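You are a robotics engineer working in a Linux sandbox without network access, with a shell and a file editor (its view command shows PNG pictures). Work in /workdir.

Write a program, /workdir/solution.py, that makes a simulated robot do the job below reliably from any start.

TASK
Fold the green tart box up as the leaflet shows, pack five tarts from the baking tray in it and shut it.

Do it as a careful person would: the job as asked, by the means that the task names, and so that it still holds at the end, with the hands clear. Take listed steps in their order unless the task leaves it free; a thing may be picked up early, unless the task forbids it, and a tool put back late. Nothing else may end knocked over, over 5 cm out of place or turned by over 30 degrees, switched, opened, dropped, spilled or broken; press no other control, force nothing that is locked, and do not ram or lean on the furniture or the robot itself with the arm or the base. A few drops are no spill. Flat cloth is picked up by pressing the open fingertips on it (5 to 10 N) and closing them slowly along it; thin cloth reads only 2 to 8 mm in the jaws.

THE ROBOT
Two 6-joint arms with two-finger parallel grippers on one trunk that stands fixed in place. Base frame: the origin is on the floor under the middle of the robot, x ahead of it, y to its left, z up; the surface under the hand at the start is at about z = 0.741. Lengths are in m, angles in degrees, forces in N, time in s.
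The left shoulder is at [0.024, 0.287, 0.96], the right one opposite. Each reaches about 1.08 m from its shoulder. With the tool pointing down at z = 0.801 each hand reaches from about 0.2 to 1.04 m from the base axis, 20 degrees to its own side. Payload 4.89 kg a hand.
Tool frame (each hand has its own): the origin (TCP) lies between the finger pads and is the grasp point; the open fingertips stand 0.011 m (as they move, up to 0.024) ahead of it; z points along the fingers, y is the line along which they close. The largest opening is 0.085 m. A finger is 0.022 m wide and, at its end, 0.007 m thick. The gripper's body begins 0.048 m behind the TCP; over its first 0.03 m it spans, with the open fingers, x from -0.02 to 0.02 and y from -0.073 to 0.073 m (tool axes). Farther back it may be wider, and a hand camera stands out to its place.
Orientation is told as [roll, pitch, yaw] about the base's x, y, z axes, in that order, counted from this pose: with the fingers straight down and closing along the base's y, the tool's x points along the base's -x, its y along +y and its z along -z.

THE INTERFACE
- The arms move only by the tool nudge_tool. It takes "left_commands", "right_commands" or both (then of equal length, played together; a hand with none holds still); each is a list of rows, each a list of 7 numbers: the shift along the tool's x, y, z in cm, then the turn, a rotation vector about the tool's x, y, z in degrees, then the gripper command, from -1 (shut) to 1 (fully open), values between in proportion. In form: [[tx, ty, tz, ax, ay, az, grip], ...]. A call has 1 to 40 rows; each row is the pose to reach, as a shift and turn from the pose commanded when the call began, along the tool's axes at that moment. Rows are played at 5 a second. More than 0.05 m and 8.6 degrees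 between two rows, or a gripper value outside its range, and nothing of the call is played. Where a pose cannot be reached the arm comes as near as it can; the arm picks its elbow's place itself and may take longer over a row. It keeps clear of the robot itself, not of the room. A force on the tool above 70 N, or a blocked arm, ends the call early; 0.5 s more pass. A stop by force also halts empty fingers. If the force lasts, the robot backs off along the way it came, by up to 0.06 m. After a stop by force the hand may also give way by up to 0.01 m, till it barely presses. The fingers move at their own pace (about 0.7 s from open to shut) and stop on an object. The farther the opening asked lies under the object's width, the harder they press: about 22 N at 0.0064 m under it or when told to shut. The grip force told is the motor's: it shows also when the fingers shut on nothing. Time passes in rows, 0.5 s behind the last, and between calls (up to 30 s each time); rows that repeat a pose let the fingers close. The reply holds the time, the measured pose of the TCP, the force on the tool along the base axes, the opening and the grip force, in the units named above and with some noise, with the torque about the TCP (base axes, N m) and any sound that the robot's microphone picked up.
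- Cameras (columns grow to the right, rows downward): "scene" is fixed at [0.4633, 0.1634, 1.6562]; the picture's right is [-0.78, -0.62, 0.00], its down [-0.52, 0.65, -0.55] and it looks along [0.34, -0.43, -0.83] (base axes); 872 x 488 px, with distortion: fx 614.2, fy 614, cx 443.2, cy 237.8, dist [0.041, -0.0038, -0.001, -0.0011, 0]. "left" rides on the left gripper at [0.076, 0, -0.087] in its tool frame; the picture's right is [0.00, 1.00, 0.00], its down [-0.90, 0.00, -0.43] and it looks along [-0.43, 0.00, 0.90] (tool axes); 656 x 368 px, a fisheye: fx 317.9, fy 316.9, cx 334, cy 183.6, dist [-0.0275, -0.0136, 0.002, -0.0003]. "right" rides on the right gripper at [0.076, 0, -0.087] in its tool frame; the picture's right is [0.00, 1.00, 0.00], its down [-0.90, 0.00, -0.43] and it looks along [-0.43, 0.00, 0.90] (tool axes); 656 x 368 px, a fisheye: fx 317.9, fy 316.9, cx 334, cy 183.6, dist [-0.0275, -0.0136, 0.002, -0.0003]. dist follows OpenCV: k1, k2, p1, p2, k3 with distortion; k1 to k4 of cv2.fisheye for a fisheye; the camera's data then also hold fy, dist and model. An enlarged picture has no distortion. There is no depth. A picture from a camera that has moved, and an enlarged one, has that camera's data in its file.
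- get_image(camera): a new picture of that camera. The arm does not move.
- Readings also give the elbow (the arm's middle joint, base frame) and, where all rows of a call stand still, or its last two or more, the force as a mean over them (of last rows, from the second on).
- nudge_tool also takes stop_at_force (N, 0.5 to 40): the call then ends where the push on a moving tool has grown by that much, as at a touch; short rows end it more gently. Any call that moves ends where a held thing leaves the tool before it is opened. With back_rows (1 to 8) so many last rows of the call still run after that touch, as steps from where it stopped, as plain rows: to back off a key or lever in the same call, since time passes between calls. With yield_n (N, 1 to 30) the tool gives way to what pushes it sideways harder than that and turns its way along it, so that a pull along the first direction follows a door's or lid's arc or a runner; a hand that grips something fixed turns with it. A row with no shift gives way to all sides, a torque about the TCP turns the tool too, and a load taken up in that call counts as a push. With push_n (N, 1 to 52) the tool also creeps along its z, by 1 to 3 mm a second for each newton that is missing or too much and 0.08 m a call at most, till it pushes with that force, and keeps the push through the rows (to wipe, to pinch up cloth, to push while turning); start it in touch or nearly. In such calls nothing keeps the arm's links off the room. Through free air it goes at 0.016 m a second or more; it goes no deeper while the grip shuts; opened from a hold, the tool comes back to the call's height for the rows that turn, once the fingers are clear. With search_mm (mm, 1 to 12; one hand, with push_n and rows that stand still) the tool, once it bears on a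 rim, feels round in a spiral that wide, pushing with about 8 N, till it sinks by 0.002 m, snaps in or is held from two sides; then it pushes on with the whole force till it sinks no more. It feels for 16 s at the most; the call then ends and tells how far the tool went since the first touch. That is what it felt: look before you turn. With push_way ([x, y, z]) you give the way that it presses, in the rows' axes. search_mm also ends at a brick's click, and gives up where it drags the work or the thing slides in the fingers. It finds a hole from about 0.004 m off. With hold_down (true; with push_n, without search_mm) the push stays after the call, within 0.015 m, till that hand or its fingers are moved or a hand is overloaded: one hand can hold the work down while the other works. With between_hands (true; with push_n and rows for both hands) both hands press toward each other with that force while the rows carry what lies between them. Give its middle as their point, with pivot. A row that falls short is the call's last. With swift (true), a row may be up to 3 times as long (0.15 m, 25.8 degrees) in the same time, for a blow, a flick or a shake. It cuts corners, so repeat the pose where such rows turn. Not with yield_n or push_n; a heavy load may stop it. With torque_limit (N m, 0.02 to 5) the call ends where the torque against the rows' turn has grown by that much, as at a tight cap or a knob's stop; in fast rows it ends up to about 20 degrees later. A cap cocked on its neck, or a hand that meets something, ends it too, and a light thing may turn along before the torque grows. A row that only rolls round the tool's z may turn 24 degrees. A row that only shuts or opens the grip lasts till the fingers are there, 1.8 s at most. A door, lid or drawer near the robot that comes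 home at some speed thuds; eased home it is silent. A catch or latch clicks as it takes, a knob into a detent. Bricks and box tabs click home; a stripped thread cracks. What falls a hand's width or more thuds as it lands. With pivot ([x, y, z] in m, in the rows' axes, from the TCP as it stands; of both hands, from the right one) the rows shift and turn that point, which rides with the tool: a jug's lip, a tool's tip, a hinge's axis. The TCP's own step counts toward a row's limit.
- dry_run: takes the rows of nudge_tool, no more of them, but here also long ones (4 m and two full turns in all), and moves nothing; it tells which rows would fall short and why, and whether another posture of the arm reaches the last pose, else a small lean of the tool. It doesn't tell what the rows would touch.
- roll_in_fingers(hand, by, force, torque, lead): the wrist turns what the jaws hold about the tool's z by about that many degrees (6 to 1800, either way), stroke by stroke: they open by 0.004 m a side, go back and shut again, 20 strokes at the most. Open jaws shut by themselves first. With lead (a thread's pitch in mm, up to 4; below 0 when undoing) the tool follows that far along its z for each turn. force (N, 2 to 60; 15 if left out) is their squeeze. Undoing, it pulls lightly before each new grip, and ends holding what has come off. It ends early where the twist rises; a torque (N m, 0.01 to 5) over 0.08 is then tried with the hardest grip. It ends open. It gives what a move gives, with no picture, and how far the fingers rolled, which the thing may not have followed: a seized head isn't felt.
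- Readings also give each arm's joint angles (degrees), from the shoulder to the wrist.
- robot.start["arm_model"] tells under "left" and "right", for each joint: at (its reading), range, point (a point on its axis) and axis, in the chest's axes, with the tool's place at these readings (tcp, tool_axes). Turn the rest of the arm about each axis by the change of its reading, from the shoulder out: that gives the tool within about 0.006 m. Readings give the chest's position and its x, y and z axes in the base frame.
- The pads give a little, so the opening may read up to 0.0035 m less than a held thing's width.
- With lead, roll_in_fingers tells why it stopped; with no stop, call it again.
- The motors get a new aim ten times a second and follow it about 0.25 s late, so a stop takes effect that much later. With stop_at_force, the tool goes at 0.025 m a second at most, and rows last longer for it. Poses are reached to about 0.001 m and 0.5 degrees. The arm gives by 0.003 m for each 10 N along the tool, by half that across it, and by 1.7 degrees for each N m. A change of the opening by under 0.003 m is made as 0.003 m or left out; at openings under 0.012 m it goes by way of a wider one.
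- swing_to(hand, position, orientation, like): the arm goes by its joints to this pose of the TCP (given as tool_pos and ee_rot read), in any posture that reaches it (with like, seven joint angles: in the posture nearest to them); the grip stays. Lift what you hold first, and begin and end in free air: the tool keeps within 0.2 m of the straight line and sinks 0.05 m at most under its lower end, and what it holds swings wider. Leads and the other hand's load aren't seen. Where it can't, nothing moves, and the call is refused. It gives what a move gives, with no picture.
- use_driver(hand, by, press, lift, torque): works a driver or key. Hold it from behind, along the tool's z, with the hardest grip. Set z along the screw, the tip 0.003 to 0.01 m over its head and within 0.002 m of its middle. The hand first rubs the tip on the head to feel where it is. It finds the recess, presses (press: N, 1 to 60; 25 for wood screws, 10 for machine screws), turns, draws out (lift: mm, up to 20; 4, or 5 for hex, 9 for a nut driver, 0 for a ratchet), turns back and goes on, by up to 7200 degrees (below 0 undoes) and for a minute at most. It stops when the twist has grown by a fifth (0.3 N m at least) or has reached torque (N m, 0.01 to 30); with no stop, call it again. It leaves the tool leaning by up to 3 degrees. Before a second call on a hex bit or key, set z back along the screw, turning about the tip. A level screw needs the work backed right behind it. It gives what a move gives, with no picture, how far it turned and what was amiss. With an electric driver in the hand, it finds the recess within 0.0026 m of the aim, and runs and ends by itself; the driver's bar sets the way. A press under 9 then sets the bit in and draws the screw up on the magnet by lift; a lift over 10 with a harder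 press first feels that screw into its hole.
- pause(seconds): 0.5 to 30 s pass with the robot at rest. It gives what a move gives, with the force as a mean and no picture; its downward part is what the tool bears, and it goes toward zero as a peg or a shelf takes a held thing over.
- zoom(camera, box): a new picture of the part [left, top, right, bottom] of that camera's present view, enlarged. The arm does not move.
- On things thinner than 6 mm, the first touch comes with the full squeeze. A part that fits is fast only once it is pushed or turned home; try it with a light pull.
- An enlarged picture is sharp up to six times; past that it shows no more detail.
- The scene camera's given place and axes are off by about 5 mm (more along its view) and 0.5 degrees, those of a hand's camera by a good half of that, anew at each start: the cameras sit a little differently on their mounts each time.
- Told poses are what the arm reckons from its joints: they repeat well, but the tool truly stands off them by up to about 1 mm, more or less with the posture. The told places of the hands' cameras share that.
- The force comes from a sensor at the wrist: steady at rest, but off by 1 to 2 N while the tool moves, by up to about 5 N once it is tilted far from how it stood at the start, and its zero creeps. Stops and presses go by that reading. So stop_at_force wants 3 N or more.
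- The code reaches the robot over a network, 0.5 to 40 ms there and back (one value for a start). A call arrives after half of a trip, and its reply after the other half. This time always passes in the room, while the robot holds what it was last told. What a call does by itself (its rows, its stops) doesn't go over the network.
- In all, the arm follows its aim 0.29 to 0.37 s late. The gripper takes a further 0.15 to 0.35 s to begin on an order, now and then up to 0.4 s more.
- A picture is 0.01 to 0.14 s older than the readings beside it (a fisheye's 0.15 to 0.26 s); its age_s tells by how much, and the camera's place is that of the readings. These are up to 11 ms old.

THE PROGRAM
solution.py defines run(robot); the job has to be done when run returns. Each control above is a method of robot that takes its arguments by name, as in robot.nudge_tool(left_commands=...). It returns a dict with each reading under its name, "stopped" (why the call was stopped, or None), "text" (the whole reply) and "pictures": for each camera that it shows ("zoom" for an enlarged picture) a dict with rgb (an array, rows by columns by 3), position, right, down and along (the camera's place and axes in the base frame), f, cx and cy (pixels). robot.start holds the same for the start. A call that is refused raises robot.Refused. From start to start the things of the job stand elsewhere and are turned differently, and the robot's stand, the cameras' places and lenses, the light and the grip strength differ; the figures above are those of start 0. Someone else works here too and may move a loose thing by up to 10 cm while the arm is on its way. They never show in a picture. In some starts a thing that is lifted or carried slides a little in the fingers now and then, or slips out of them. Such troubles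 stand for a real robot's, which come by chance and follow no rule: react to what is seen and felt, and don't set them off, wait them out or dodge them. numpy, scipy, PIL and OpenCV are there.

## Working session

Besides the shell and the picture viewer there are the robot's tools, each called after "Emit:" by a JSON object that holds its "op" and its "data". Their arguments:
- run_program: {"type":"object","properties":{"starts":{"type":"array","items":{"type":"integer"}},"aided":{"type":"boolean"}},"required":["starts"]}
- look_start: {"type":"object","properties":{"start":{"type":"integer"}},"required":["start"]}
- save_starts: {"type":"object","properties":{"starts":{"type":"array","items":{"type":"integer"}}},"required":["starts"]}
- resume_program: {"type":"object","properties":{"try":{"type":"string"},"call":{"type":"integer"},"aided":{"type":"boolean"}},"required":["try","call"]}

Start 0 reads:
clock: 0.0
left_tool_pos: [0.5801, 0.1402, 1.0147]
left_ee_rot: [0.0, -0.1, -0.1]
left_ft_force: [0.0, 0.0, 0.0]
left_wrist_torque: [0.0, 0.0, 0.0]
left_opening: 0.085
left_grasp_force: 0.1
left_joint angles: [15.2, 13.7, 0.0, 93.6, 107.4, 90.0, 15.1]
left_elbow: [0.1549, 0.387, 1.373]
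right_tool_pos: [0.6456, -0.3276, 1.074]
right_ee_rot: [0.0, 0.0, -0.1]
right_ft_force: [0.0, 0.0, 0.0]
right_wrist_torque: [0.0, 0.0, 0.0]
right_opening: 0.085
right_grasp_force: 0.0
right_joint angles: [-4.1, 12.2, 0.0, 86.5, 98.8, 90.0, -4.1]
right_elbow: [0.1499, -0.4189, 1.3752]
chest position: [0.0001, -0.0001, 0.9599]
chest axes: [[1.0, -0.0004, 0.0], [0.0004, 1.0, 0.0], [0.0, 0.0, 1.0]]
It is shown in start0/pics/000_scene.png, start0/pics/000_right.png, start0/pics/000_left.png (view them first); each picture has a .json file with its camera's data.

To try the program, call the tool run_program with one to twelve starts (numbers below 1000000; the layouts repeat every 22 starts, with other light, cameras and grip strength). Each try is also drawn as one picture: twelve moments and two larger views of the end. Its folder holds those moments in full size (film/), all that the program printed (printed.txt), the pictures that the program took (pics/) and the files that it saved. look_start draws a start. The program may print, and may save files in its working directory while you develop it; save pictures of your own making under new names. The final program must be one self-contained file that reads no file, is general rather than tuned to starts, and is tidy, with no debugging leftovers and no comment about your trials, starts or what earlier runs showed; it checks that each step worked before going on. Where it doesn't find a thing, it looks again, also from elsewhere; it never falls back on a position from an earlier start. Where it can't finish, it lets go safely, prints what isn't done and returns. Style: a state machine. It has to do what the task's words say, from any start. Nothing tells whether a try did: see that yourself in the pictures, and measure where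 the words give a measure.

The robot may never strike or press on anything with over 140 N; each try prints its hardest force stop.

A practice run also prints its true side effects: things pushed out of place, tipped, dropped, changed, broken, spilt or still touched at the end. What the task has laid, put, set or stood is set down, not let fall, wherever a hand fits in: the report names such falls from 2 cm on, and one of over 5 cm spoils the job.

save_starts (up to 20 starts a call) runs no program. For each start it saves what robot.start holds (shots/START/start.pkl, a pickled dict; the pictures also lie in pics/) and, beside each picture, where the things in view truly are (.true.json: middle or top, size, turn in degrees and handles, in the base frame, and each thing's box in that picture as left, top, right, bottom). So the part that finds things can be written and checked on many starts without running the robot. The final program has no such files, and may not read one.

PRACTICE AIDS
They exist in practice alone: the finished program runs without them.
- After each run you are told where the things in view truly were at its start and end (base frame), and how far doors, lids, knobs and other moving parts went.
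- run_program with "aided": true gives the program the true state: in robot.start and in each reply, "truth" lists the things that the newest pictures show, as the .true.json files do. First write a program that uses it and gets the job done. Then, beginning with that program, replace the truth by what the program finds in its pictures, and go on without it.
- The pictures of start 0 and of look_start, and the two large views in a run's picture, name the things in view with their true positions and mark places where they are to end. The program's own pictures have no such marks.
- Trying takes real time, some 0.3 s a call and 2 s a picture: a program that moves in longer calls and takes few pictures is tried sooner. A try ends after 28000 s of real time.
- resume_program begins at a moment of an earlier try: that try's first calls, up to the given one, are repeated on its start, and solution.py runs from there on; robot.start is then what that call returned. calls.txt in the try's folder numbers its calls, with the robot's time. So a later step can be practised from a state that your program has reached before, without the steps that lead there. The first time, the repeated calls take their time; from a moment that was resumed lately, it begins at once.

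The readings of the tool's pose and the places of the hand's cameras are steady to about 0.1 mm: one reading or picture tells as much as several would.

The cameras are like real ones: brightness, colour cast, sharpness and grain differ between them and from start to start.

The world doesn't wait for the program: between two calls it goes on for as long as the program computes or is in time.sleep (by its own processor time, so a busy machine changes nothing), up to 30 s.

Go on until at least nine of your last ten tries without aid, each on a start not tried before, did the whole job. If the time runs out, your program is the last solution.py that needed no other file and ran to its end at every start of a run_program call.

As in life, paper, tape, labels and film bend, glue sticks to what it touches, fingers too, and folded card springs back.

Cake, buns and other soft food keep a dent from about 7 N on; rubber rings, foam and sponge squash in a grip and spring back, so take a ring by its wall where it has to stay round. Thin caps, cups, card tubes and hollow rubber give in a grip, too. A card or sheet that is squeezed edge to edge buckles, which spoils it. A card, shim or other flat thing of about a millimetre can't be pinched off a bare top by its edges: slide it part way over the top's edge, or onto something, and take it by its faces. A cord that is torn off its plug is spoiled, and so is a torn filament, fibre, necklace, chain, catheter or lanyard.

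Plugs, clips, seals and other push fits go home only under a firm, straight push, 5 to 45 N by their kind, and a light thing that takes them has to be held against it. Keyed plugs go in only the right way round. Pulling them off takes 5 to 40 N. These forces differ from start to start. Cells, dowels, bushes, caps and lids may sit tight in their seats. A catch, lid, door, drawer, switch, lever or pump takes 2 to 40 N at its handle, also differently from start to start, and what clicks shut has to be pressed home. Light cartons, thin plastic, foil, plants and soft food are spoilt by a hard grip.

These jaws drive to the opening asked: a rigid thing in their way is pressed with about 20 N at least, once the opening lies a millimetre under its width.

```bash
cd /workdir; ls -laR . | head -50; cat start0/pics/*.json; nproc; free -g; python3 -c "import cv2, numpy, scipy; print(cv2.__version__, numpy.__version__, scipy.__version__)"
```

```text
.:
total 16
drwxr-xr-x  4 agent agent 4096 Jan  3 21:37 .
drwxr-xr-x 22 root  root  4096 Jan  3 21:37 ..
drwxr-xr-x  2 agent agent 4096 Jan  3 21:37 pics
drwxr-xr-x  3 agent agent 4096 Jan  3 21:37 start0

./pics:
total 8
drwxr-xr-x 2 agent agent 4096 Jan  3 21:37 .
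drwxr-xr-x 4 agent agent 4096 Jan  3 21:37 ..

./start0:
total 12
drwxr-xr-x 3 agent agent 4096 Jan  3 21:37 .
drwxr-xr-x 4 agent agent 4096 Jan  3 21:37 ..
drwxr-xr-x 2 agent agent 4096 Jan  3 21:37 pics

./start0/pics:
total 1432
drwxr-xr-x 2 agent agent   4096 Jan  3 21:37 .
drwxr-xr-x 3 agent agent   4096 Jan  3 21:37 ..
-rw-r--r-- 1 agent agent    270 Jan  1  1970 000_left.json
-rw-r--r-- 1 agent agent 352821 Jan  1  1970 000_left.png
-rw-r--r-- 1 agent agent    270 Jan  1  1970 000_right.json
-rw-r--r-- 1 agent agent 402221 Jan  1  1970 000_right.png
-rw-r--r-- 1 agent agent    276 Jan  1  1970 000_scene.json
-rw-r--r-- 1 agent agent 682271 Jan  1  1970 000_scene.png
{"position": [0.503, 0.1401, 1.1014], "right": [0.0024, 1.0, 0.0001], "down": [0.9024, -0.0022, 0.431], "along": [0.431, -0.0009, -0.9024], "f": 317.9, "cx": 334.0, "cy": 183.6, "fy": 316.9, "dist": [-0.0275, -0.0136, 0.002, -0.0003], "model": "fisheye", "age_s": 0.202}{"position": [0.5692, -0.3274, 1.1599], "right": [0.0023, 1.0, 0.0004], "down": [0.9028, -0.0022, 0.43], "along": [0.43, -0.0006, -0.9028], "f": 317.9, "cx": 334.0, "cy": 183.6, "fy": 316.9, "dist": [-0.0275, -0.0136, 0.002, -0.0003], "model": "fisheye", "age_s": 0.188}{"position": [0.4633, 0.1634, 1.6562], "right": [-0.7841, -0.6206, 0.0], "down": [-0.5173, 0.6536, -0.5524], "along": [0.3428, -0.4332, -0.8336], "f": 614.2, "cx": 443.2, "cy": 237.8, "fy": 614.0, "dist": [0.041, -0.0038, -0.001, -0.0011, 0], "model": "radial", "age_s": 0.06}2
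               total        used        free      shared  buff/cache   available
Mem:               3           0           3           0           0           3
Swap:              0           0           0
4.12.0 2.3.5 1.16.1
```

View /workdir/start0/pics/000_scene.png

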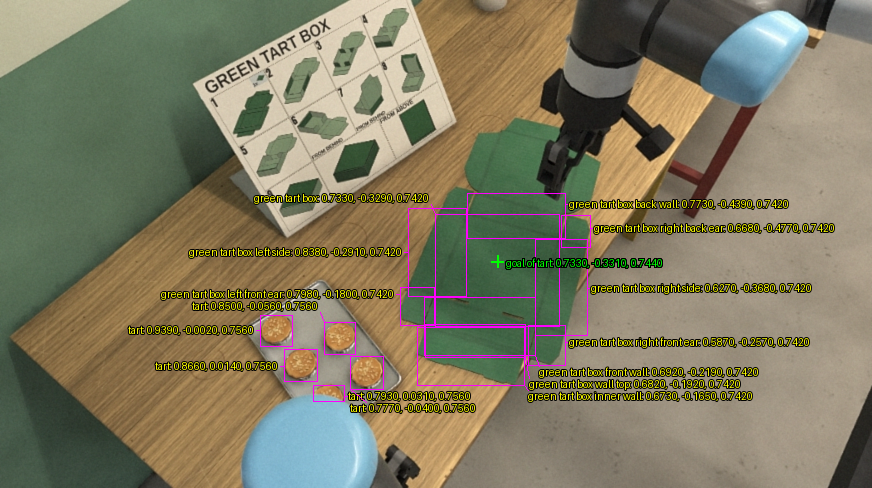

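View /workdir/start0/pics/000_right.png

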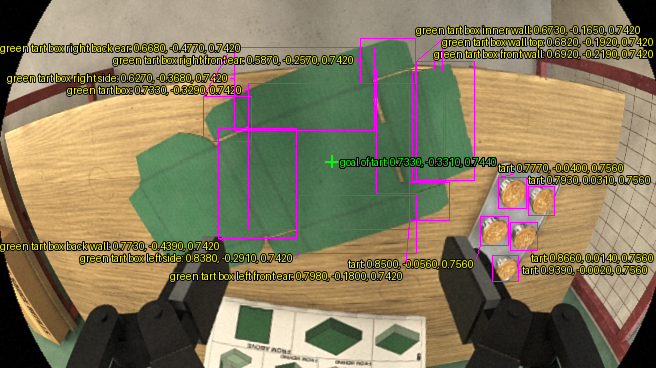

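View /workdir/start0/pics/000_left.png

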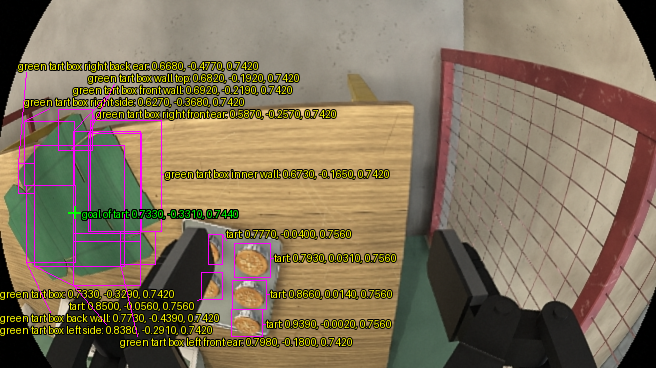

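Emit:
{"op": "save_starts", "data": {"starts": [0,1,2,3,4,5,6,7,8,9,10,11,12,13,14,15,16,17,18,19]}}

```text
shots/0: start.pkl, pics/000_scene.true.json, pics/000_right.true.json, pics/000_left.true.json
shots/1: start.pkl, pics/000_scene.true.json, pics/000_right.true.json, pics/000_left.true.json
shots/2: start.pkl, pics/000_scene.true.json, pics/000_right.true.json, pics/000_left.true.json
shots/3: start.pkl, pics/000_scene.true.json, pics/000_right.true.json, pics/000_left.true.json
shots/4: start.pkl, pics/000_scene.true.json, pics/000_right.true.json, pics/000_left.true.json
shots/5: start.pkl, pics/000_scene.true.json, pics/000_right.true.json, pics/000_left.true.json
shots/6: start.pkl, pics/000_scene.true.json, pics/000_right.true.json, pics/000_left.true.json
shots/7: start.pkl, pics/000_scene.true.json, pics/000_right.true.json, pics/000_left.true.json
shots/8: start.pkl, pics/000_scene.true.json, pics/000_right.true.json, pics/000_left.true.json
shots/9: start.pkl, pics/000_scene.true.json, pics/000_right.true.json, pics/000_left.true.json
shots/10: start.pkl, pics/000_scene.true.json, pics/000_right.true.json, pics/000_left.true.json
shots/11: start.pkl, pics/000_scene.true.json, pics/000_right.true.json, pics/000_left.true.json
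shots/12: start.pkl, pics/000_scene.true.json, pics/000_right.true.json, pics/000_left.true.json
shots/13: start.pkl, pics/000_scene.true.json, pics/000_right.true.json, pics/000_left.true.json
shots/14: start.pkl, pics/000_scene.true.json, pics/000_right.true.json, pics/000_left.true.json
shots/15: start.pkl, pics/000_scene.true.json, pics/000_right.true.json, pics/000_left.true.json
shots/16: start.pkl, pics/000_scene.true.json, pics/000_right.true.json, pics/000_left.true.json
shots/17: start.pkl, pics/000_scene.true.json, pics/000_right.true.json, pics/000_left.true.json
shots/18: start.pkl, pics/000_scene.true.json, pics/000_right.true.json, pics/000_left.true.json
shots/19: start.pkl, pics/000_scene.true.json, pics/000_right.true.json, pics/000_left.true.json
```

```bash
cd /workdir; cat > solution.py <<'EOF'
from PIL import Image
def run(robot):
    print(robot.start.keys())
    print(robot.start['text'])
    print(robot.start['arm_model'])
    for t in robot.start.get('truth', []): print(t)
    for i, b in enumerate([[180,0,470,240],[190,40,330,150],[290,0,430,110],[230,90,370,220],[320,40,460,180]]):
        r = robot.zoom(camera='scene', box=b)
        print(r['text'])
        print({k:(v if k!='rgb' else v.shape) for k,v in r['pictures']['zoom'].items()})
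EOF
```

```text
(no output)
```

Emit:
{"op": "run_program", "data": {"starts": [0], "aided": true}}

```text
start 0: the program ran to its end; ended at 0 s after 5 calls; force stops 0; side effects: none; picture: runs/002_start0/film.png
truly, at the start (base frame, m): green tart box middle [0.733, -0.329, 0.742], turned -160.0 degrees; tart middle [0.866, 0.014, 0.756], turned -3.0 degrees; green tart box inside top [0.733, -0.331, 0.744], turned -160.0 degrees; tart middle [0.939, -0.002, 0.756], turned 97.0 degrees; tart middle [0.85, -0.056, 0.756], turned 47.0 degrees; tart middle [0.793, 0.031, 0.756], turned -103.0 degrees; tart middle [0.777, -0.04, 0.756], turned -53.0 degrees; green tart box right side middle [0.627, -0.368, 0.742], turned to 0.0 degrees (shut 90.0, open 0.0); green tart box right front ear middle [0.587, -0.257, 0.742], turned to -0.0 degrees (shut 90.0, open 0.0); green tart box front wall middle [0.692, -0.219, 0.742], turned to -0.0 degrees (shut 90.0, open 0.0); green tart box wall top middle [0.682, -0.192, 0.742], turned to -0.0 degrees (shut 90.0, open 0.0); green tart box right back ear middle [0.668, -0.477, 0.742], turned to 0.0 degrees (shut 90.0, open 0.0); green tart box inner wall middle [0.673, -0.165, 0.742], turned to 0.0 degrees (shut 90.0, open 0.0); green tart box back wall middle [0.773, -0.439, 0.742], turned to -0.0 degrees (shut 90.0, open 0.0); green tart box left side middle [0.838, -0.291, 0.742], turned to 0.0 degrees (shut 90.0, open 0.0); green tart box left front ear middle [0.798, -0.18, 0.742], turned to -0.0 degrees (shut 90.0, open 0.0)
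truly, at the end (base frame, m): green tart box middle [0.733, -0.329, 0.742], turned -160.0 degrees; tart middle [0.866, 0.014, 0.756], turned -3.0 degrees; green tart box inside top [0.733, -0.331, 0.744], turned -160.0 degrees; tart middle [0.939, -0.002, 0.756], turned 97.0 degrees; tart middle [0.85, -0.056, 0.756], turned 47.0 degrees; tart middle [0.793, 0.031, 0.756], turned -103.0 degrees; tart middle [0.777, -0.04, 0.756], turned -53.0 degrees; green tart box right side middle [0.627, -0.368, 0.742], turned to 0.0 degrees (shut 90.0, open 0.0); green tart box right front ear middle [0.587, -0.257, 0.742], turned to -0.0 degrees (shut 90.0, open 0.0); green tart box front wall middle [0.692, -0.219, 0.742], turned to -0.0 degrees (shut 90.0, open 0.0); green tart box wall top middle [0.682, -0.192, 0.742], turned to -0.0 degrees (shut 90.0, open 0.0); green tart box right back ear middle [0.668, -0.477, 0.742], turned to 0.0 degrees (shut 90.0, open 0.0); green tart box inner wall middle [0.673, -0.165, 0.742], turned to 0.0 degrees (shut 90.0, open 0.0); green tart box back wall middle [0.773, -0.439, 0.742], turned to -0.0 degrees (shut 90.0, open 0.0); green tart box left side middle [0.838, -0.291, 0.742], turned to 0.0 degrees (shut 90.0, open 0.0); green tart box left front ear middle [0.798, -0.18, 0.742], turned to -0.0 degrees (shut 90.0, open 0.0)
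truly, parts that move: green tart box right side turns from 90 (shut) to 0 (open) degrees: 0 at the start, 0 to 0 on the way, 0 at the end; green tart box right front ear turns from 90 (shut) to 0 (open) degrees: -0 at the start, -0 to -0 on the way, -0 at the end; green tart box front wall turns from 90 (shut) to 0 (open) degrees: -0 at the start, -0 to -0 on the way, -0 at the end; green tart box wall top turns from 90 (shut) to 0 (open) degrees: -0 at the start, -0 to -0 on the way, -0 at the end; green tart box right back ear turns from 90 (shut) to 0 (open) degrees: 0 at the start, 0 to 0 on the way, 0 at the end; green tart box inner wall turns from 90 (shut) to 0 (open) degrees: 0 at the start, 0 to 0 on the way, 0 at the end; green tart box back wall turns from 90 (shut) to 0 (open) degrees: -0 at the start, -0 to -0 on the way, -0 at the end; green tart box left side turns from 90 (shut) to 0 (open) degrees: 0 at the start, 0 to 0 on the way, 0 at the end
 'handles': [[0.679, -0.496, 0.742]], 'moves': 'turns', 'axis': [-0.94, -0.34, 0.0], 'pivot': [0.657, -0.451, 0.742], 'now': 0.0, 'shut_open': [90.0, 0.0]}
{'name': 'green tart box inner wall', 'centre': [0.673, -0.165, 0.742], 'handles': [[0.667, -0.149, 0.742]], 'moves': 'turns', 'axis': [0.94, 0.34, 0.0], 'pivot': [0.681, -0.189, 0.742], 'now': 0.0, 'shut_open': [90.0, 0.0]}
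{'name': 'green tart box back wall', 'centre': [0.773, -0.439, 0.742], 'moves': 'turns', 'axis': [-0.94, -0.34, 0.0], 'pivot': [0.764, -0.415, 0.742], 'now': -0.0, 'shut_open': [90.0, 0.0]}
{'name': 'green tart box left side', 'centre': [0.838, -0.291, 0.742], 'moves': 'turns', 'axis': [0.34, -0.94, 0.0], 'pivot': [0.814, -0.299, 0.742], 'now': 0.0, 'shut_open': [90.0, 0.0]}
{'name': 'green tart box left front ear', 'centre': [0.798, -0.18, 0.742], 'handles': [[0.78, -0.163, 0.742]], 'moves': 'turns', 'axis': [0.94, 0.34, 0.0], 'pivot': [0.808, -0.208, 0.742], 'now': -0.0, 'shut_open': [90.0, 0.0]}
2.04 times; it has an f, cx and cy of its own
{'position': array([0.4633, 0.1634, 1.6562]), 'right': array([-0.7841, -0.6206,  0.    ]), 'down': array([-0.5173,  0.6536, -0.5524]), 'along': array([ 0.3428, -0.4332, -0.8336]), 'f': 1254.9, 'cx': 675.1, 'cy': 482.5, 'age_s': 0.1, 'rgb': (487, 872, 3)}
4.45 times; it has an f, cx and cy of its own
{'position': array([0.4633, 0.1634, 1.6562]), 'right': array([-0.7841, -0.6206,  0.    ]), 'down': array([-0.5173,  0.6536, -0.5524]), 'along': array([ 0.3428, -0.4332, -0.8336]), 'f': 2731.5, 'cx': 1243.7, 'cy': 873.7, 'age_s': 0.093, 'rgb': (487, 872, 3)}
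4.47 times; it has an f, cx and cy of its own
{'position': array([0.4633, 0.1634, 1.6562]), 'right': array([-0.7841, -0.6206,  0.    ]), 'down': array([-0.5173,  0.6536, -0.5524]), 'along': array([ 0.3428, -0.4332, -0.8336]), 'f': 2743.9, 'cx': 805.1, 'cy': 1055.0, 'age_s': 0.067, 'rgb': (487, 872, 3)}
3.76 times; it has an f, cx and cy of its own
{'position': array([0.4633, 0.1634, 1.6562]), 'right': array([-0.7841, -0.6206,  0.    ]), 'down': array([-0.5173,  0.6536, -0.5524]), 'along': array([ 0.3428, -0.4332, -0.8336]), 'f': 2308.2, 'cx': 971.0, 'cy': 553.4, 'age_s': 0.05, 'rgb': (487, 872, 3)}
3.50 times; it has an f, cx and cy of its own
{'position': array([0.4633, 0.1634, 1.6562]), 'right': array([-0.7841, -0.6206,  0.    ]), 'down': array([-0.5173,  0.6536, -0.5524]), 'along': array([ 0.3428, -0.4332, -0.8336]), 'f': 2150.4, 'cx': 621.5, 'cy': 689.0, 'age_s': 0.09, 'rgb': (487, 872, 3)}
```

```bash
cd /workdir; ls -R runs/002_start0; cat runs/002_start0/printed.txt | cut -c1-3000; cat shots/0/pics/000_scene.true.json
```

```text
runs/002_start0:
calls.txt
film
film.png
pics
printed.txt
solution.py

runs/002_start0/film:
00_0s.png
01_0s.png
02_0s.png
03_0s.png
04_0s.png
05_0s.png
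06_0s.png
07_0s.png
08_0s.png
09_0s.png
10_0s.png
11_0s.png

runs/002_start0/pics:
000_left.json
000_left.png
000_right.json
000_right.png
000_scene.json
000_scene.png
001_zoom.json
001_zoom.png
002_zoom.json
002_zoom.png
003_zoom.json
003_zoom.png
004_zoom.json
004_zoom.png
005_zoom.json
005_zoom.png
dict_keys(['stopped', 'text', 'clock', 'left_tool_pos', 'left_ee_rot', 'left_ft_force', 'left_wrist_torque', 'left_opening', 'left_grasp_force', 'left_joint angles', 'left_elbow', 'right_tool_pos', 'right_ee_rot', 'right_ft_force', 'right_wrist_torque', 'right_opening', 'right_grasp_force', 'right_joint angles', 'right_elbow', 'chest position', 'chest axes', 'truth', 'pictures', 'arm_model'])
clock: 0.0
left_tool_pos: [0.5801, 0.1402, 1.0147]
left_ee_rot: [0.0, -0.1, -0.1]
left_ft_force: [0.0, 0.0, 0.0]
left_wrist_torque: [0.0, 0.0, 0.0]
left_opening: 0.085
left_grasp_force: 0.1
left_joint angles: [15.2, 13.7, 0.0, 93.6, 107.4, 90.0, 15.1]
left_elbow: [0.1549, 0.387, 1.373]
right_tool_pos: [0.6456, -0.3276, 1.074]
right_ee_rot: [0.0, 0.0, -0.1]
right_ft_force: [0.0, 0.0, 0.0]
right_wrist_torque: [0.0, 0.0, 0.0]
right_opening: 0.085
right_grasp_force: 0.0
right_joint angles: [-4.1, 12.2, 0.0, 86.5, 98.8, 90.0, -4.1]
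right_elbow: [0.1499, -0.4189, 1.3752]
chest position: [0.0001, -0.0001, 0.9599]
chest axes: [[1.0, -0.0004, 0.0], [0.0004, 1.0, 0.0], [0.0, 0.0, 1.0]]
{'left': {'at': [15.17, 13.66, 0.0, 93.61, 107.37, 90.02, 15.12], 'range': [[-170.0, 170.0], [-95.0, 112.0], [0.0, 0.0], [2.0, 164.0], [-66.0, 273.0], [-170.0, 170.0], [-175.0, 175.0]], 'point': [[0.06, 0.42, 0.0], [0.0239, 0.2868, 0.0], [0.0239, 0.2868, 0.0], [0.1551, 0.387, 0.413], [0.5163, 0.289, 0.2965], [0.4831, 0.1665, 0.2965], [0.5798, 0.1403, 0.1967]], 'axis': [[0.0, 0.0, -1.0], [0.2617, 0.9652, 0.0], [0.0, 0.0, 0.0], [0.2617, 0.9652, 0.0], [-0.2617, -0.9652, 0.0], [0.9652, -0.2616, 0.0017], [-0.0017, 0.0001, 1.0]], 'slides': [False, False, False, False, False, False, False], 'tcp': [0.58, 0.1403, 0.0547], 'tool_axes': [[-1.0, 0.0009, -0.0017], [0.0009, 1.0, -0.0001], [0.0017, -0.0001, -1.0]]}, 'right': {'at': [-4.09, 12.21, 0.0, 86.54, 98.79, 89.97, -4.06], 'range': [[-170.0, 170.0], [-95.0, 112.0], [0.0, 0.0], [2.0, 164.0], [-66.0, 273.0], [-170.0, 170.0], [-175.0, 175.0]], 'point': [[0.06, -0.42, 0.0], [0.0699, -0.2824, 0.0], [0.0699, -0.2824, 0.0], [0.1502, -0.4194, 0.4154], [0.5366, -0.4471, 0.3557], [0.5457, -0.3204, 0.3557], [0.6455, -0.3275, 0.2558]], 'axis': [[0.0, 0.0, 1.0], [0.0714, 0.9974, 0.0], [0.0, 0.0, 0.0], [0.0714, 0.9974, 0.0], [-0.0714, -0.9974, 0.0], [-0.9974, 0.0714, -0.0007], [0.0007, 0.0004, -1.0]], 'slides': [False, False, False, False, False, False, False], 'tcp': [0.6456, -0.3275, 0.1138], 'tool_axes': [[-1.0, 0.0006, -0.0007], [0.0006, 1.0, 0.0004], [0.0007, 0.0004, -1.0]]}}
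{'name': 'green tart box', 'centre': [0.733, -0.329, 0.742], 'size': [0.173, 0.183, 0.003], 'yaw': -160.0, 'tilt': 0, 'foot_top_z': [0.741, 0.744]}
{'name': 'tart', 'centre': [0.866, 0.014, 0.756], 'size': [0.05, 0.05, 0.022], 'yaw': -3.0, 'tilt': 0, 'foot_top_z': [0.745, 0.767]}
{'name': 'green tart box inside', 'top': [0.733, -0.331, 0.744], 'size': [0.146, 0.146], 'yaw': -160.0}
{'name': 'tart', 'centre': [0.939, -0.002, 0.756], 'size': [0.05, 0.05, 0.022], 'yaw': 97.0, 'tilt': 0, 'foot_top_z': [0.745, 0.767]}
{'name': 'tart', 'centre': [0.85, -0.056, 0.756], 'size': [0.05, 0.05, 0.022], 'yaw': 47.0, 'tilt': 0, 'foot_top_z': [0.745, 0.767]}
{'name': 'tart', 'centre': [0.793, 0.031, 0.756], 'size': [0.05, 0.05, 0.022], 'yaw': -103.0, 'tilt': 0, 'foot_top_z': [0.745, 0.767]}
{'name': 'tart', 'centre': [0.777, -0.04, 0.756], 'size': [0.05, 0.05, 0.022], 'yaw': -53.0, 'tilt': 0, 'foot_top_z': [0.745, 0.767]}
{'name': 'green tart box right side', 'centre': [0.627, -0.368, 0.742], 'moves': 'turns', 'axis': [-0.34, 0.94, 0.0], 'pivot': [0.651, -0.359, 0.742], 'now': 0.0, 'shut_open': [90.0, 0.0]}
{'name': 'green tart box right front ear', 'centre': [0.587, -0.257, 0.742], 'handles': [[0.583, -0.234, 0.742]], 'moves': 'turns', 'axis': [0.94, 0.34, 0.0], 'pivot': [0.596, -0.285, 0.742], 'now': -0.0, 'shut_open': [90.0, 0.0]}
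{'name': 'green tart box front wall', 'centre': [0.692, -0.219, 0.742], 'moves': 'turns', 'axis': [0.94, 0.34, 0.0], 'pivot': [0.701, -0.243, 0.742], 'now': -0.0, 'shut_open': [90.0, 0.0]}
{'name': 'green tart box wall top', 'centre': [0.682, -0.192, 0.742], 'moves': 'turns', 'axis': [0.94, 0.34, 0.0], 'pivot': [0.684, -0.195, 0.742], 'now': -0.0, 'shut_open': [90.0, 0.0]}
{'name': 'green tart box right back ear', 'centre': [0.668, -0.477, 0.742], 'handles': [[0.679, -0.496, 0.742]], 'moves': 'turns', 'axis': [-0.94, -0.34, 0.0], 'pivot': [0.657, -0.451, 0.742], 'now': 0.0, 'shut_open': [90.0, 0.0]}
{'name': 'green tart box inner wall', 'centre': [0.673, -0.165, 0.742], 'handles': [[0.667, -0.149, 0.742]], 'moves': 'turns', 'axis': [0.94, 0.34, 0.0], 'pivot': [0.681, -0.189, 0.742], 'now': 0.0, 'shut_open': [90.0, 0.0]}
{'name': 'green tart box back wall', 'centre': [0.773, -0.439, 0.742], 'moves': 'turns', 'axis': [-0.94, -0.34, 0.0], 'pivot': [0.764, -0.415, 0.742], 'now': -0.0, 'shut_open': [90.0, 0.0]}
{'name': 'green tart box left side', 'centre': [0.838, -0.291, 0.742], 'moves': 'turns', 'axis': [0.34, -0.94, 0.0], 'pivot': [0.814, -0.299, 0.742], 'now': 0.0, 'shut_open': [90.0, 0.0]}
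{'name': 'green tart box left front ear', 'centre': [0.798, -0.18, 0.742], 'handles': [[0.78, -0.163, 0.742]], 'moves': 'turns', 'axis': [0.94, 0.34, 0.0], 'pivot': [0.808, -0.208, 0.742], 'now': -0.0, 'shut_open': [90.0, 0.0]}
2.04 times; it has an f, cx and cy of its own
{'position': array([0.4633, 0.1634, 1.6562]), 'right': array([-0.7841, -0.6206,  0.    ]), 'down': array([-0.5173,  0.6536, -0.5524]), 'along': array([ 0.3428, -0.4332, -0.8336]), 'f': 1254.9, 'cx': 675.1, 'cy': 482.5, 'age_s': 0.1, 'rgb': (487, 872, 3)}
4.45 times; it has an f, cx and cy of its own
{'position': array([0.4633, 0.1634, 1.6562]), 'right': array([-0.7841, -0.6206,  0.    ]), 'down': array([-0.5173,  0.6536, -0.5524]), 'along': array([ 0.3428, -0.4332, -0.8336]), 'f': 2731.5, 'cx': 1243.7, 'cy': 873.7, 'age_s': 0.093, 'rgb': (487, 872, 3)}
4.47 times; it has an f, cx and cy of its own
{'position': array([0.4633, 0.1634, 1.6562]), 'right': array([-0.7841, -0.6206,  0.    ]), 'down': array([-0.5173,  0.6536, -0.5524]), 'along': array([ 0.3428, -0.4332, -0.8336]), 'f': 2743.9, 'cx': 805.1, 'cy': 1055.0, 'age_s': 0.067, 'rgb': (487, 872, 3)}
3.76 times; it has an f, cx and cy of its own
{'position': array([0.4633, 0.1634, 1.6562]), 'right': array([-0.7841, -0.6206,  0.    ]), 'down': array([-0.5173,  0.6536, -0.5524]), 'along': array([ 0.3428, -0.4332, -0.8336]), 'f': 2308.2, 'cx': 971.0, 'cy': 553.4, 'age_s': 0.05, 'rgb': (487, 872, 3)}
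3.50 times; it has an f, cx and cy of its own
{'position': array([0.4633, 0.1634, 1.6562]), 'right': array([-0.7841, -0.6206,  0.    ]), 'down': array([-0.5173,  0.6536, -0.5524]), 'along': array([ 0.3428, -0.4332, -0.8336]), 'f': 2150.4, 'cx': 621.5, 'cy': 689.0, 'age_s': 0.09, 'rgb': (487, 872, 3)}
{"time_s": 0.0, "things": [{"name": "green tart box", "centre": [0.733, -0.329, 0.742], "size": [0.173, 0.183, 0.003], "yaw": -160.0, "tilt": 0, "foot_top_z": [0.741, 0.744], "box": [435, 214, 559, 326]}, {"name": "tart", "centre": [0.866, 0.014, 0.756], "size": [0.05, 0.05, 0.022], "yaw": -3.0, "tilt": 0, "foot_top_z": [0.745, 0.767], "box": [284, 349, 317, 381]}, {"name": "green tart box inside", "top": [0.733, -0.331, 0.744], "size": [0.146, 0.146], "yaw": -160.0}, {"name": "tart", "centre": [0.939, -0.002, 0.756], "size": [0.05, 0.05, 0.022], "yaw": 97.0, "tilt": 0, "foot_top_z": [0.745, 0.767], "box": [260, 315, 292, 346]}, {"name": "tart", "centre": [0.85, -0.056, 0.756], "size": [0.05, 0.05, 0.022], "yaw": 47.0, "tilt": 0, "foot_top_z": [0.745, 0.767], "box": [324, 322, 355, 354]}, {"name": "tart", "centre": [0.793, 0.031, 0.756], "size": [0.05, 0.05, 0.022], "yaw": -103.0, "tilt": 0, "foot_top_z": [0.745, 0.767], "box": [313, 385, 344, 401]}, {"name": "tart", "centre": [0.777, -0.04, 0.756], "size": [0.05, 0.05, 0.022], "yaw": -53.0, "tilt": 0, "foot_top_z": [0.745, 0.767], "box": [350, 356, 383, 389]}, {"name": "green tart box right side", "centre": [0.627, -0.368, 0.742], "moves": "turns", "axis": [-0.34, 0.94, 0.0], "pivot": [0.651, -0.359, 0.742], "now": 0.0, "shut_open": [90.0, 0.0], "box": [535, 239, 587, 335]}, {"name": "green tart box right front ear", "centre": [0.587, -0.257, 0.742], "handles": [[0.583, -0.234, 0.742]], "moves": "turns", "axis": [0.94, 0.34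, 0.0], "pivot": [0.596, -0.285, 0.742], "now": -0.0, "shut_open": [90.0, 0.0], "box": [528, 325, 565, 365]}, {"name": "green tart box front wall", "centre": [0.692, -0.219, 0.742], "moves": "turns", "axis": [0.94, 0.34, 0.0], "pivot": [0.701, -0.243, 0.742], "now": -0.0, "shut_open": [90.0, 0.0], "box": [424, 297, 535, 355]}, {"name": "green tart box wall top", "centre": [0.682, -0.192, 0.742], "moves": "turns", "axis": [0.94, 0.34, 0.0], "pivot": [0.684, -0.195, 0.742], "now": -0.0, "shut_open": [90.0, 0.0], "box": [425, 324, 525, 357]}, {"name": "green tart box right back ear", "centre": [0.668, -0.477, 0.742], "handles": [[0.679, -0.496, 0.742]], "moves": "turns", "axis": [-0.94, -0.34, 0.0], "pivot": [0.657, -0.451, 0.742], "now": 0.0, "shut_open": [90.0, 0.0], "box": [561, 215, 590, 247]}, {"name": "green tart box inner wall", "centre": [0.673, -0.165, 0.742], "handles": [[0.667, -0.149, 0.742]], "moves": "turns", "axis": [0.94, 0.34, 0.0], "pivot": [0.681, -0.189, 0.742], "now": 0.0, "shut_open": [90.0, 0.0], "box": [417, 327, 524, 385]}, {"name": "green tart box back wall", "centre": [0.773, -0.439, 0.742], "moves": "turns", "axis": [-0.94, -0.34, 0.0], "pivot": [0.764, -0.415, 0.742], "now": -0.0, "shut_open": [90.0, 0.0], "box": [467, 193, 565, 238]}, {"name": "green tart box left side", "centre": [0.838, -0.291, 0.742], "moves": "turns", "axis": [0.34, -0.94, 0.0], "pivot": [0.814, -0.299, 0.742], "now": 0.0, "shut_open": [90.0, 0.0], "box": [408, 208, 466, 296]}, {"name": "green tart box left front ear", "centre": [0.798, -0.18, 0.742], "handles": [[0.78, -0.163, 0.742]], "moves": "turns", "axis": [0.94, 0.34, 0.0], "pivot": [0.808, -0.208, 0.742], "now": -0.0, "shut_open": [90.0, 0.0], "box": [400, 287, 434, 325]}]}
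```

View /workdir/runs/002_start0/pics/001_zoom.png

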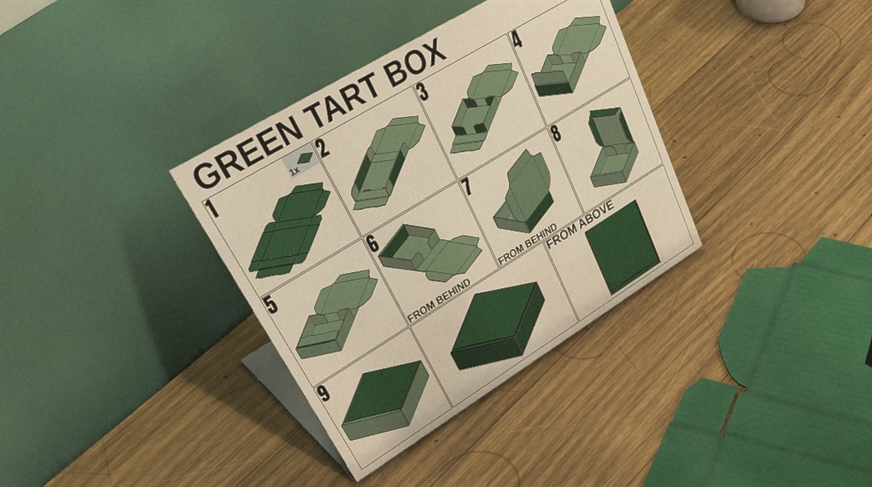

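View /workdir/runs/002_start0/pics/002_zoom.png

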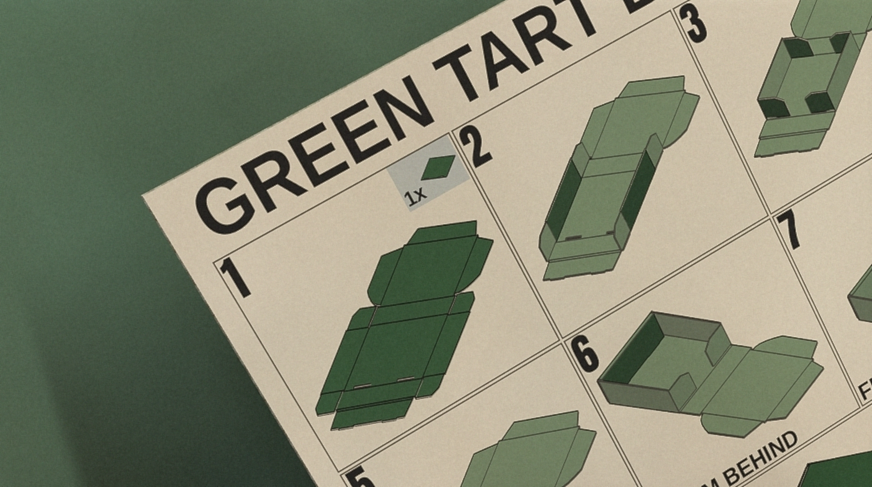

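View /workdir/runs/002_start0/pics/003_zoom.png

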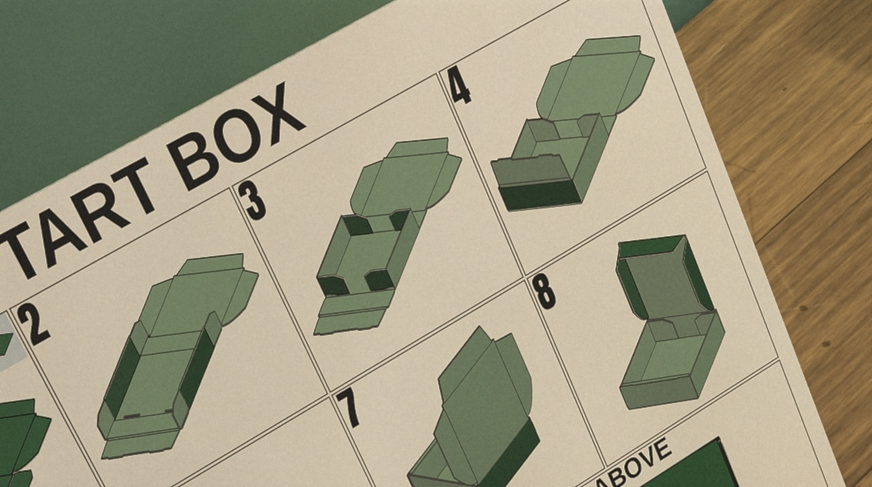

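View /workdir/runs/002_start0/pics/004_zoom.png

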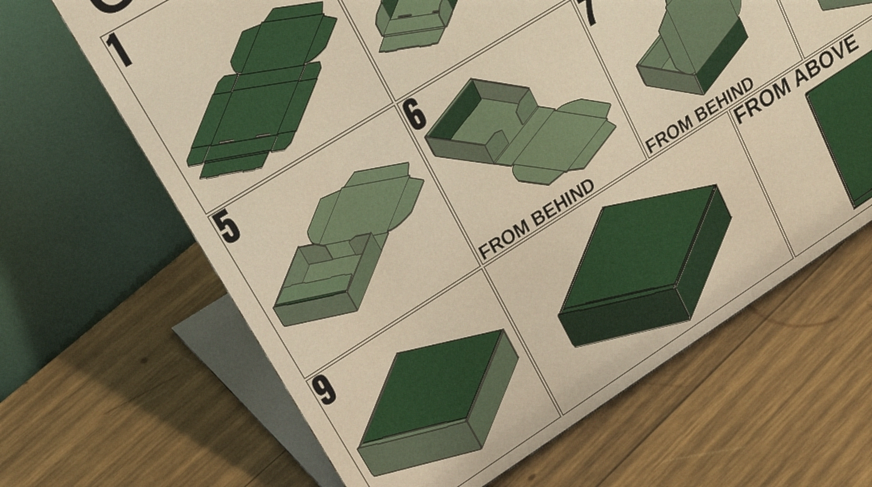

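View /workdir/runs/002_start0/film.png

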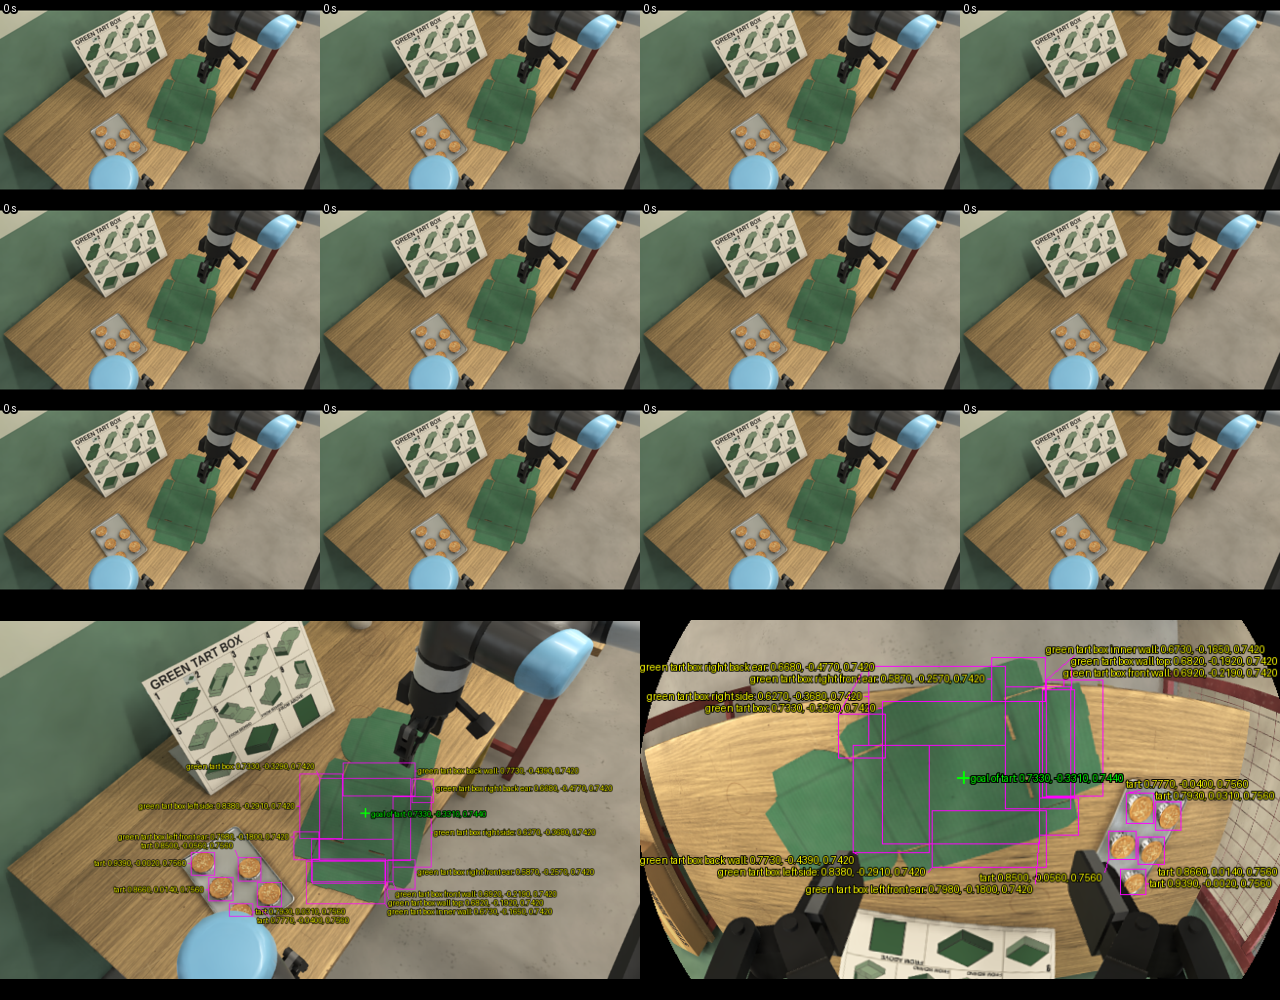

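```bash
cd /workdir; cat > /tmp/a.py <<'EOF'
import json, pickle, numpy as np
from PIL import Image
ims=[]
for s in range(20):
    st=pickle.load(open(f'shots/{s}/start.pkl','rb'))
    things={}
    tarts=set()
    for c in ['scene','left','right']:
        for t in json.load(open(f'shots/{s}/pics/000_{c}.true.json'))['things']:
            if t['name']=='tart': tarts.add(tuple(t['centre']+t['size']))
            else: things[t['name']]=t
    b=things.get('green tart box')
    print(s, b and (b['centre'],b['size'],b['yaw']), len(tarts), np.round(np.mean(list(tarts),0),3), st['pictures']['scene']['position'], st['left_tool_pos'], st['right_tool_pos'])
    print('    ', [k.replace('green tart box','') for k in things if k.replace('green tart box ','') not in ('green tart box','inside','right side','left side','front wall','back wall','wall top','inner wall','right front ear','left front ear','right back ear','left back ear')])
    ims.append(st['pictures']['scene']['rgb'])
for k in range(2):
    sub=ims[k*10:k*10+10]+[ims[0]*0]*2
    g=np.vstack([np.hstack(sub[r*3:r*3+3]) for r in range(4)])
    Image.fromarray(g).resize((1744,1301)).save(f'/tmp/grid{k}.png')
EOF
python3 /tmp/a.py
```

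```text
0 ([0.733, -0.329, 0.742], [0.173, 0.183, 0.003], -160.0) 5 [ 0.845 -0.011  0.756  0.05   0.05   0.022] [0.4633 0.1634 1.6562] [0.5801, 0.1402, 1.0147] [0.6456, -0.3276, 1.074]
     []
1 ([0.714, -0.224, 0.745], [0.173, 0.183, 0.003], 167.0) 5 [0.815 0.107 0.758 0.05  0.05  0.022] [0.5682 0.5012 1.4869] [0.534, 0.1702, 1.0244] [0.6718, -0.3726, 1.0503]
     [' lid', ' right lid wing', ' left lid wing', ' lid flap']
2 ([0.695, -0.361, 0.733], [0.173, 0.183, 0.003], 176.0) 5 [0.784 0.013 0.747 0.05  0.05  0.022] [ 0.0697 -1.1993  1.5607] [0.547, 0.1209, 1.0711] [0.5781, -0.308, 1.0427]
     []
3 ([0.748, -0.212, 0.747], [0.173, 0.183, 0.003], -170.0) 5 [0.906 0.161 0.76  0.05  0.05  0.022] [ 0.3585 -0.932   1.8584] [0.5579, 0.3166, 1.0349] [0.5751, -0.2574, 1.0757]
     [' right lid wing', ' lid']
4 ([0.766, -0.144, 0.746], [0.173, 0.183, 0.003], -173.0) 5 [0.76  0.191 0.76  0.05  0.05  0.022] [ 0.5438 -0.846   1.4229] [0.6721, 0.4437, 1.0034] [0.564, -0.2178, 1.0292]
     [' right lid wing', 'baking tray', ' lid']
5 ([0.722, -0.215, 0.733], [0.173, 0.183, 0.003], 175.0) 5 [0.788 0.182 0.746 0.05  0.05  0.022] [ 0.4378 -0.8704  1.4111] [0.6121, 0.3397, 1.0221] [0.5713, -0.2426, 1.0102]
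     [' right lid wing', ' lid']
6 ([0.759, -0.252, 0.741], [0.173, 0.183, 0.003], 153.0) 5 [0.755 0.172 0.754 0.05  0.05  0.022] [ 0.2026 -1.0365  2.3018] [0.6787, 0.2638, 0.9724] [0.6372, -0.2899, 0.9967]
     ['baking tray', ' right lid wing', ' lid']
7 ([0.816, -0.181, 0.745], [0.173, 0.183, 0.003], -167.0) 5 [0.738 0.106 0.758 0.05  0.05  0.022] [ 0.5473 -0.6354  1.6486] [0.5667, 0.2744, 0.9982] [0.53, -0.1841, 1.057]
     ['baking tray']
8 ([0.799, -0.149, 0.742], [0.173, 0.183, 0.003], 170.0) 5 [0.787 0.191 0.756 0.05  0.05  0.022] [ 0.6498 -0.6894  1.6465] [0.553, 0.389, 1.011] [0.5327, -0.1748, 1.044]
     [' right lid wing', 'baking tray', ' lid']
9 ([0.749, -0.299, 0.735], [0.173, 0.183, 0.003], 169.0) 5 [0.776 0.146 0.749 0.05  0.05  0.022] [ 0.4504 -0.8597  1.5262] [0.5358, 0.1642, 1.0365] [0.6892, -0.2825, 1.0554]
     []
10 ([0.824, -0.223, 0.732], [0.173, 0.183, 0.003], 166.0) 5 [0.78  0.085 0.745 0.05  0.05  0.022] [ 0.5699 -0.9046  1.4158] [0.5965, 0.2543, 0.9862] [0.5471, -0.2684, 1.0201]
     ['baking tray', ' right lid wing', ' lid', ' lid flap']
11 ([0.826, -0.027, 0.738], [0.173, 0.183, 0.003], 175.0) 5 [0.777 0.31  0.752 0.05  0.05  0.022] [ 0.1217 -0.8737  2.1618] [0.6038, 0.4834, 1.0471] [0.5863, -0.1537, 1.0072]
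     [' right lid wing', ' lid', 'baking tray', ' lid flap', ' left lid wing']
12 ([0.835, -0.159, 0.75], [0.173, 0.183, 0.003], 166.0) 5 [0.812 0.144 0.764 0.05  0.05  0.022] [ 0.1273 -0.5888  1.4251] [0.5425, 0.3449, 1.0484] [0.6284, -0.2107, 1.0492]
     [' right lid wing', ' lid', ' lid flap']
13 ([0.805, -0.259, 0.748], [0.173, 0.183, 0.003], 176.0) 5 [0.84  0.087 0.762 0.05  0.05  0.022] [ 0.6945 -0.9446  1.4581] [0.6359, 0.2605, 0.9835] [0.6096, -0.2799, 0.9926]
     [' right lid wing', 'baking tray', ' lid']
14 ([0.829, -0.179, 0.746], [0.173, 0.183, 0.003], 137.0) 5 [0.813 0.137 0.759 0.05  0.05  0.022] [ 0.267 -1.01   1.741] [0.5485, 0.2449, 1.0828] [0.6307, -0.1917, 1.0227]
     [' right lid wing', ' lid', ' lid flap', ' left lid wing']
15 ([0.717, -0.23, 0.745], [0.173, 0.183, 0.003], -167.0) 5 [0.838 0.09  0.758 0.05  0.05  0.022] [ 0.5354 -0.8582  1.5001] [0.5329, 0.1744, 1.0606] [0.6327, -0.3008, 1.0522]
     [' right lid wing', ' lid']
16 ([0.74, -0.173, 0.744], [0.173, 0.183, 0.003], 143.0) 5 [0.839 0.124 0.757 0.05  0.05  0.022] [0.7505 0.5791 1.5231] [0.6002, 0.2638, 1.055] [0.638, -0.1956, 0.9748]
     [' right lid wing', ' lid']
17 ([0.712, -0.378, 0.734], [0.173, 0.183, 0.003], -155.0) 5 [ 0.81  -0.003  0.748  0.05   0.05   0.022] [0.5976 0.2625 1.6601] [0.5434, 0.1376, 1.0565] [0.6007, -0.3748, 1.0049]
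     []
18 ([0.701, -0.292, 0.746], [0.173, 0.183, 0.003], 157.0) 5 [0.779 0.129 0.759 0.05  0.05  0.022] [-0.3091 -0.9135  2.1218] [0.7093, 0.3246, 0.9787] [0.6046, -0.2786, 1.0]
     ['baking tray', ' right lid wing']
19 ([0.722, -0.211, 0.739], [0.173, 0.183, 0.003], 163.0) 5 [0.93  0.183 0.752 0.05  0.05  0.022] [0.5998 0.4679 1.6896] [0.6315, 0.3365, 1.054] [0.7015, -0.2945, 1.0338]
     [' lid', ' left lid wing', ' right lid wing']
```

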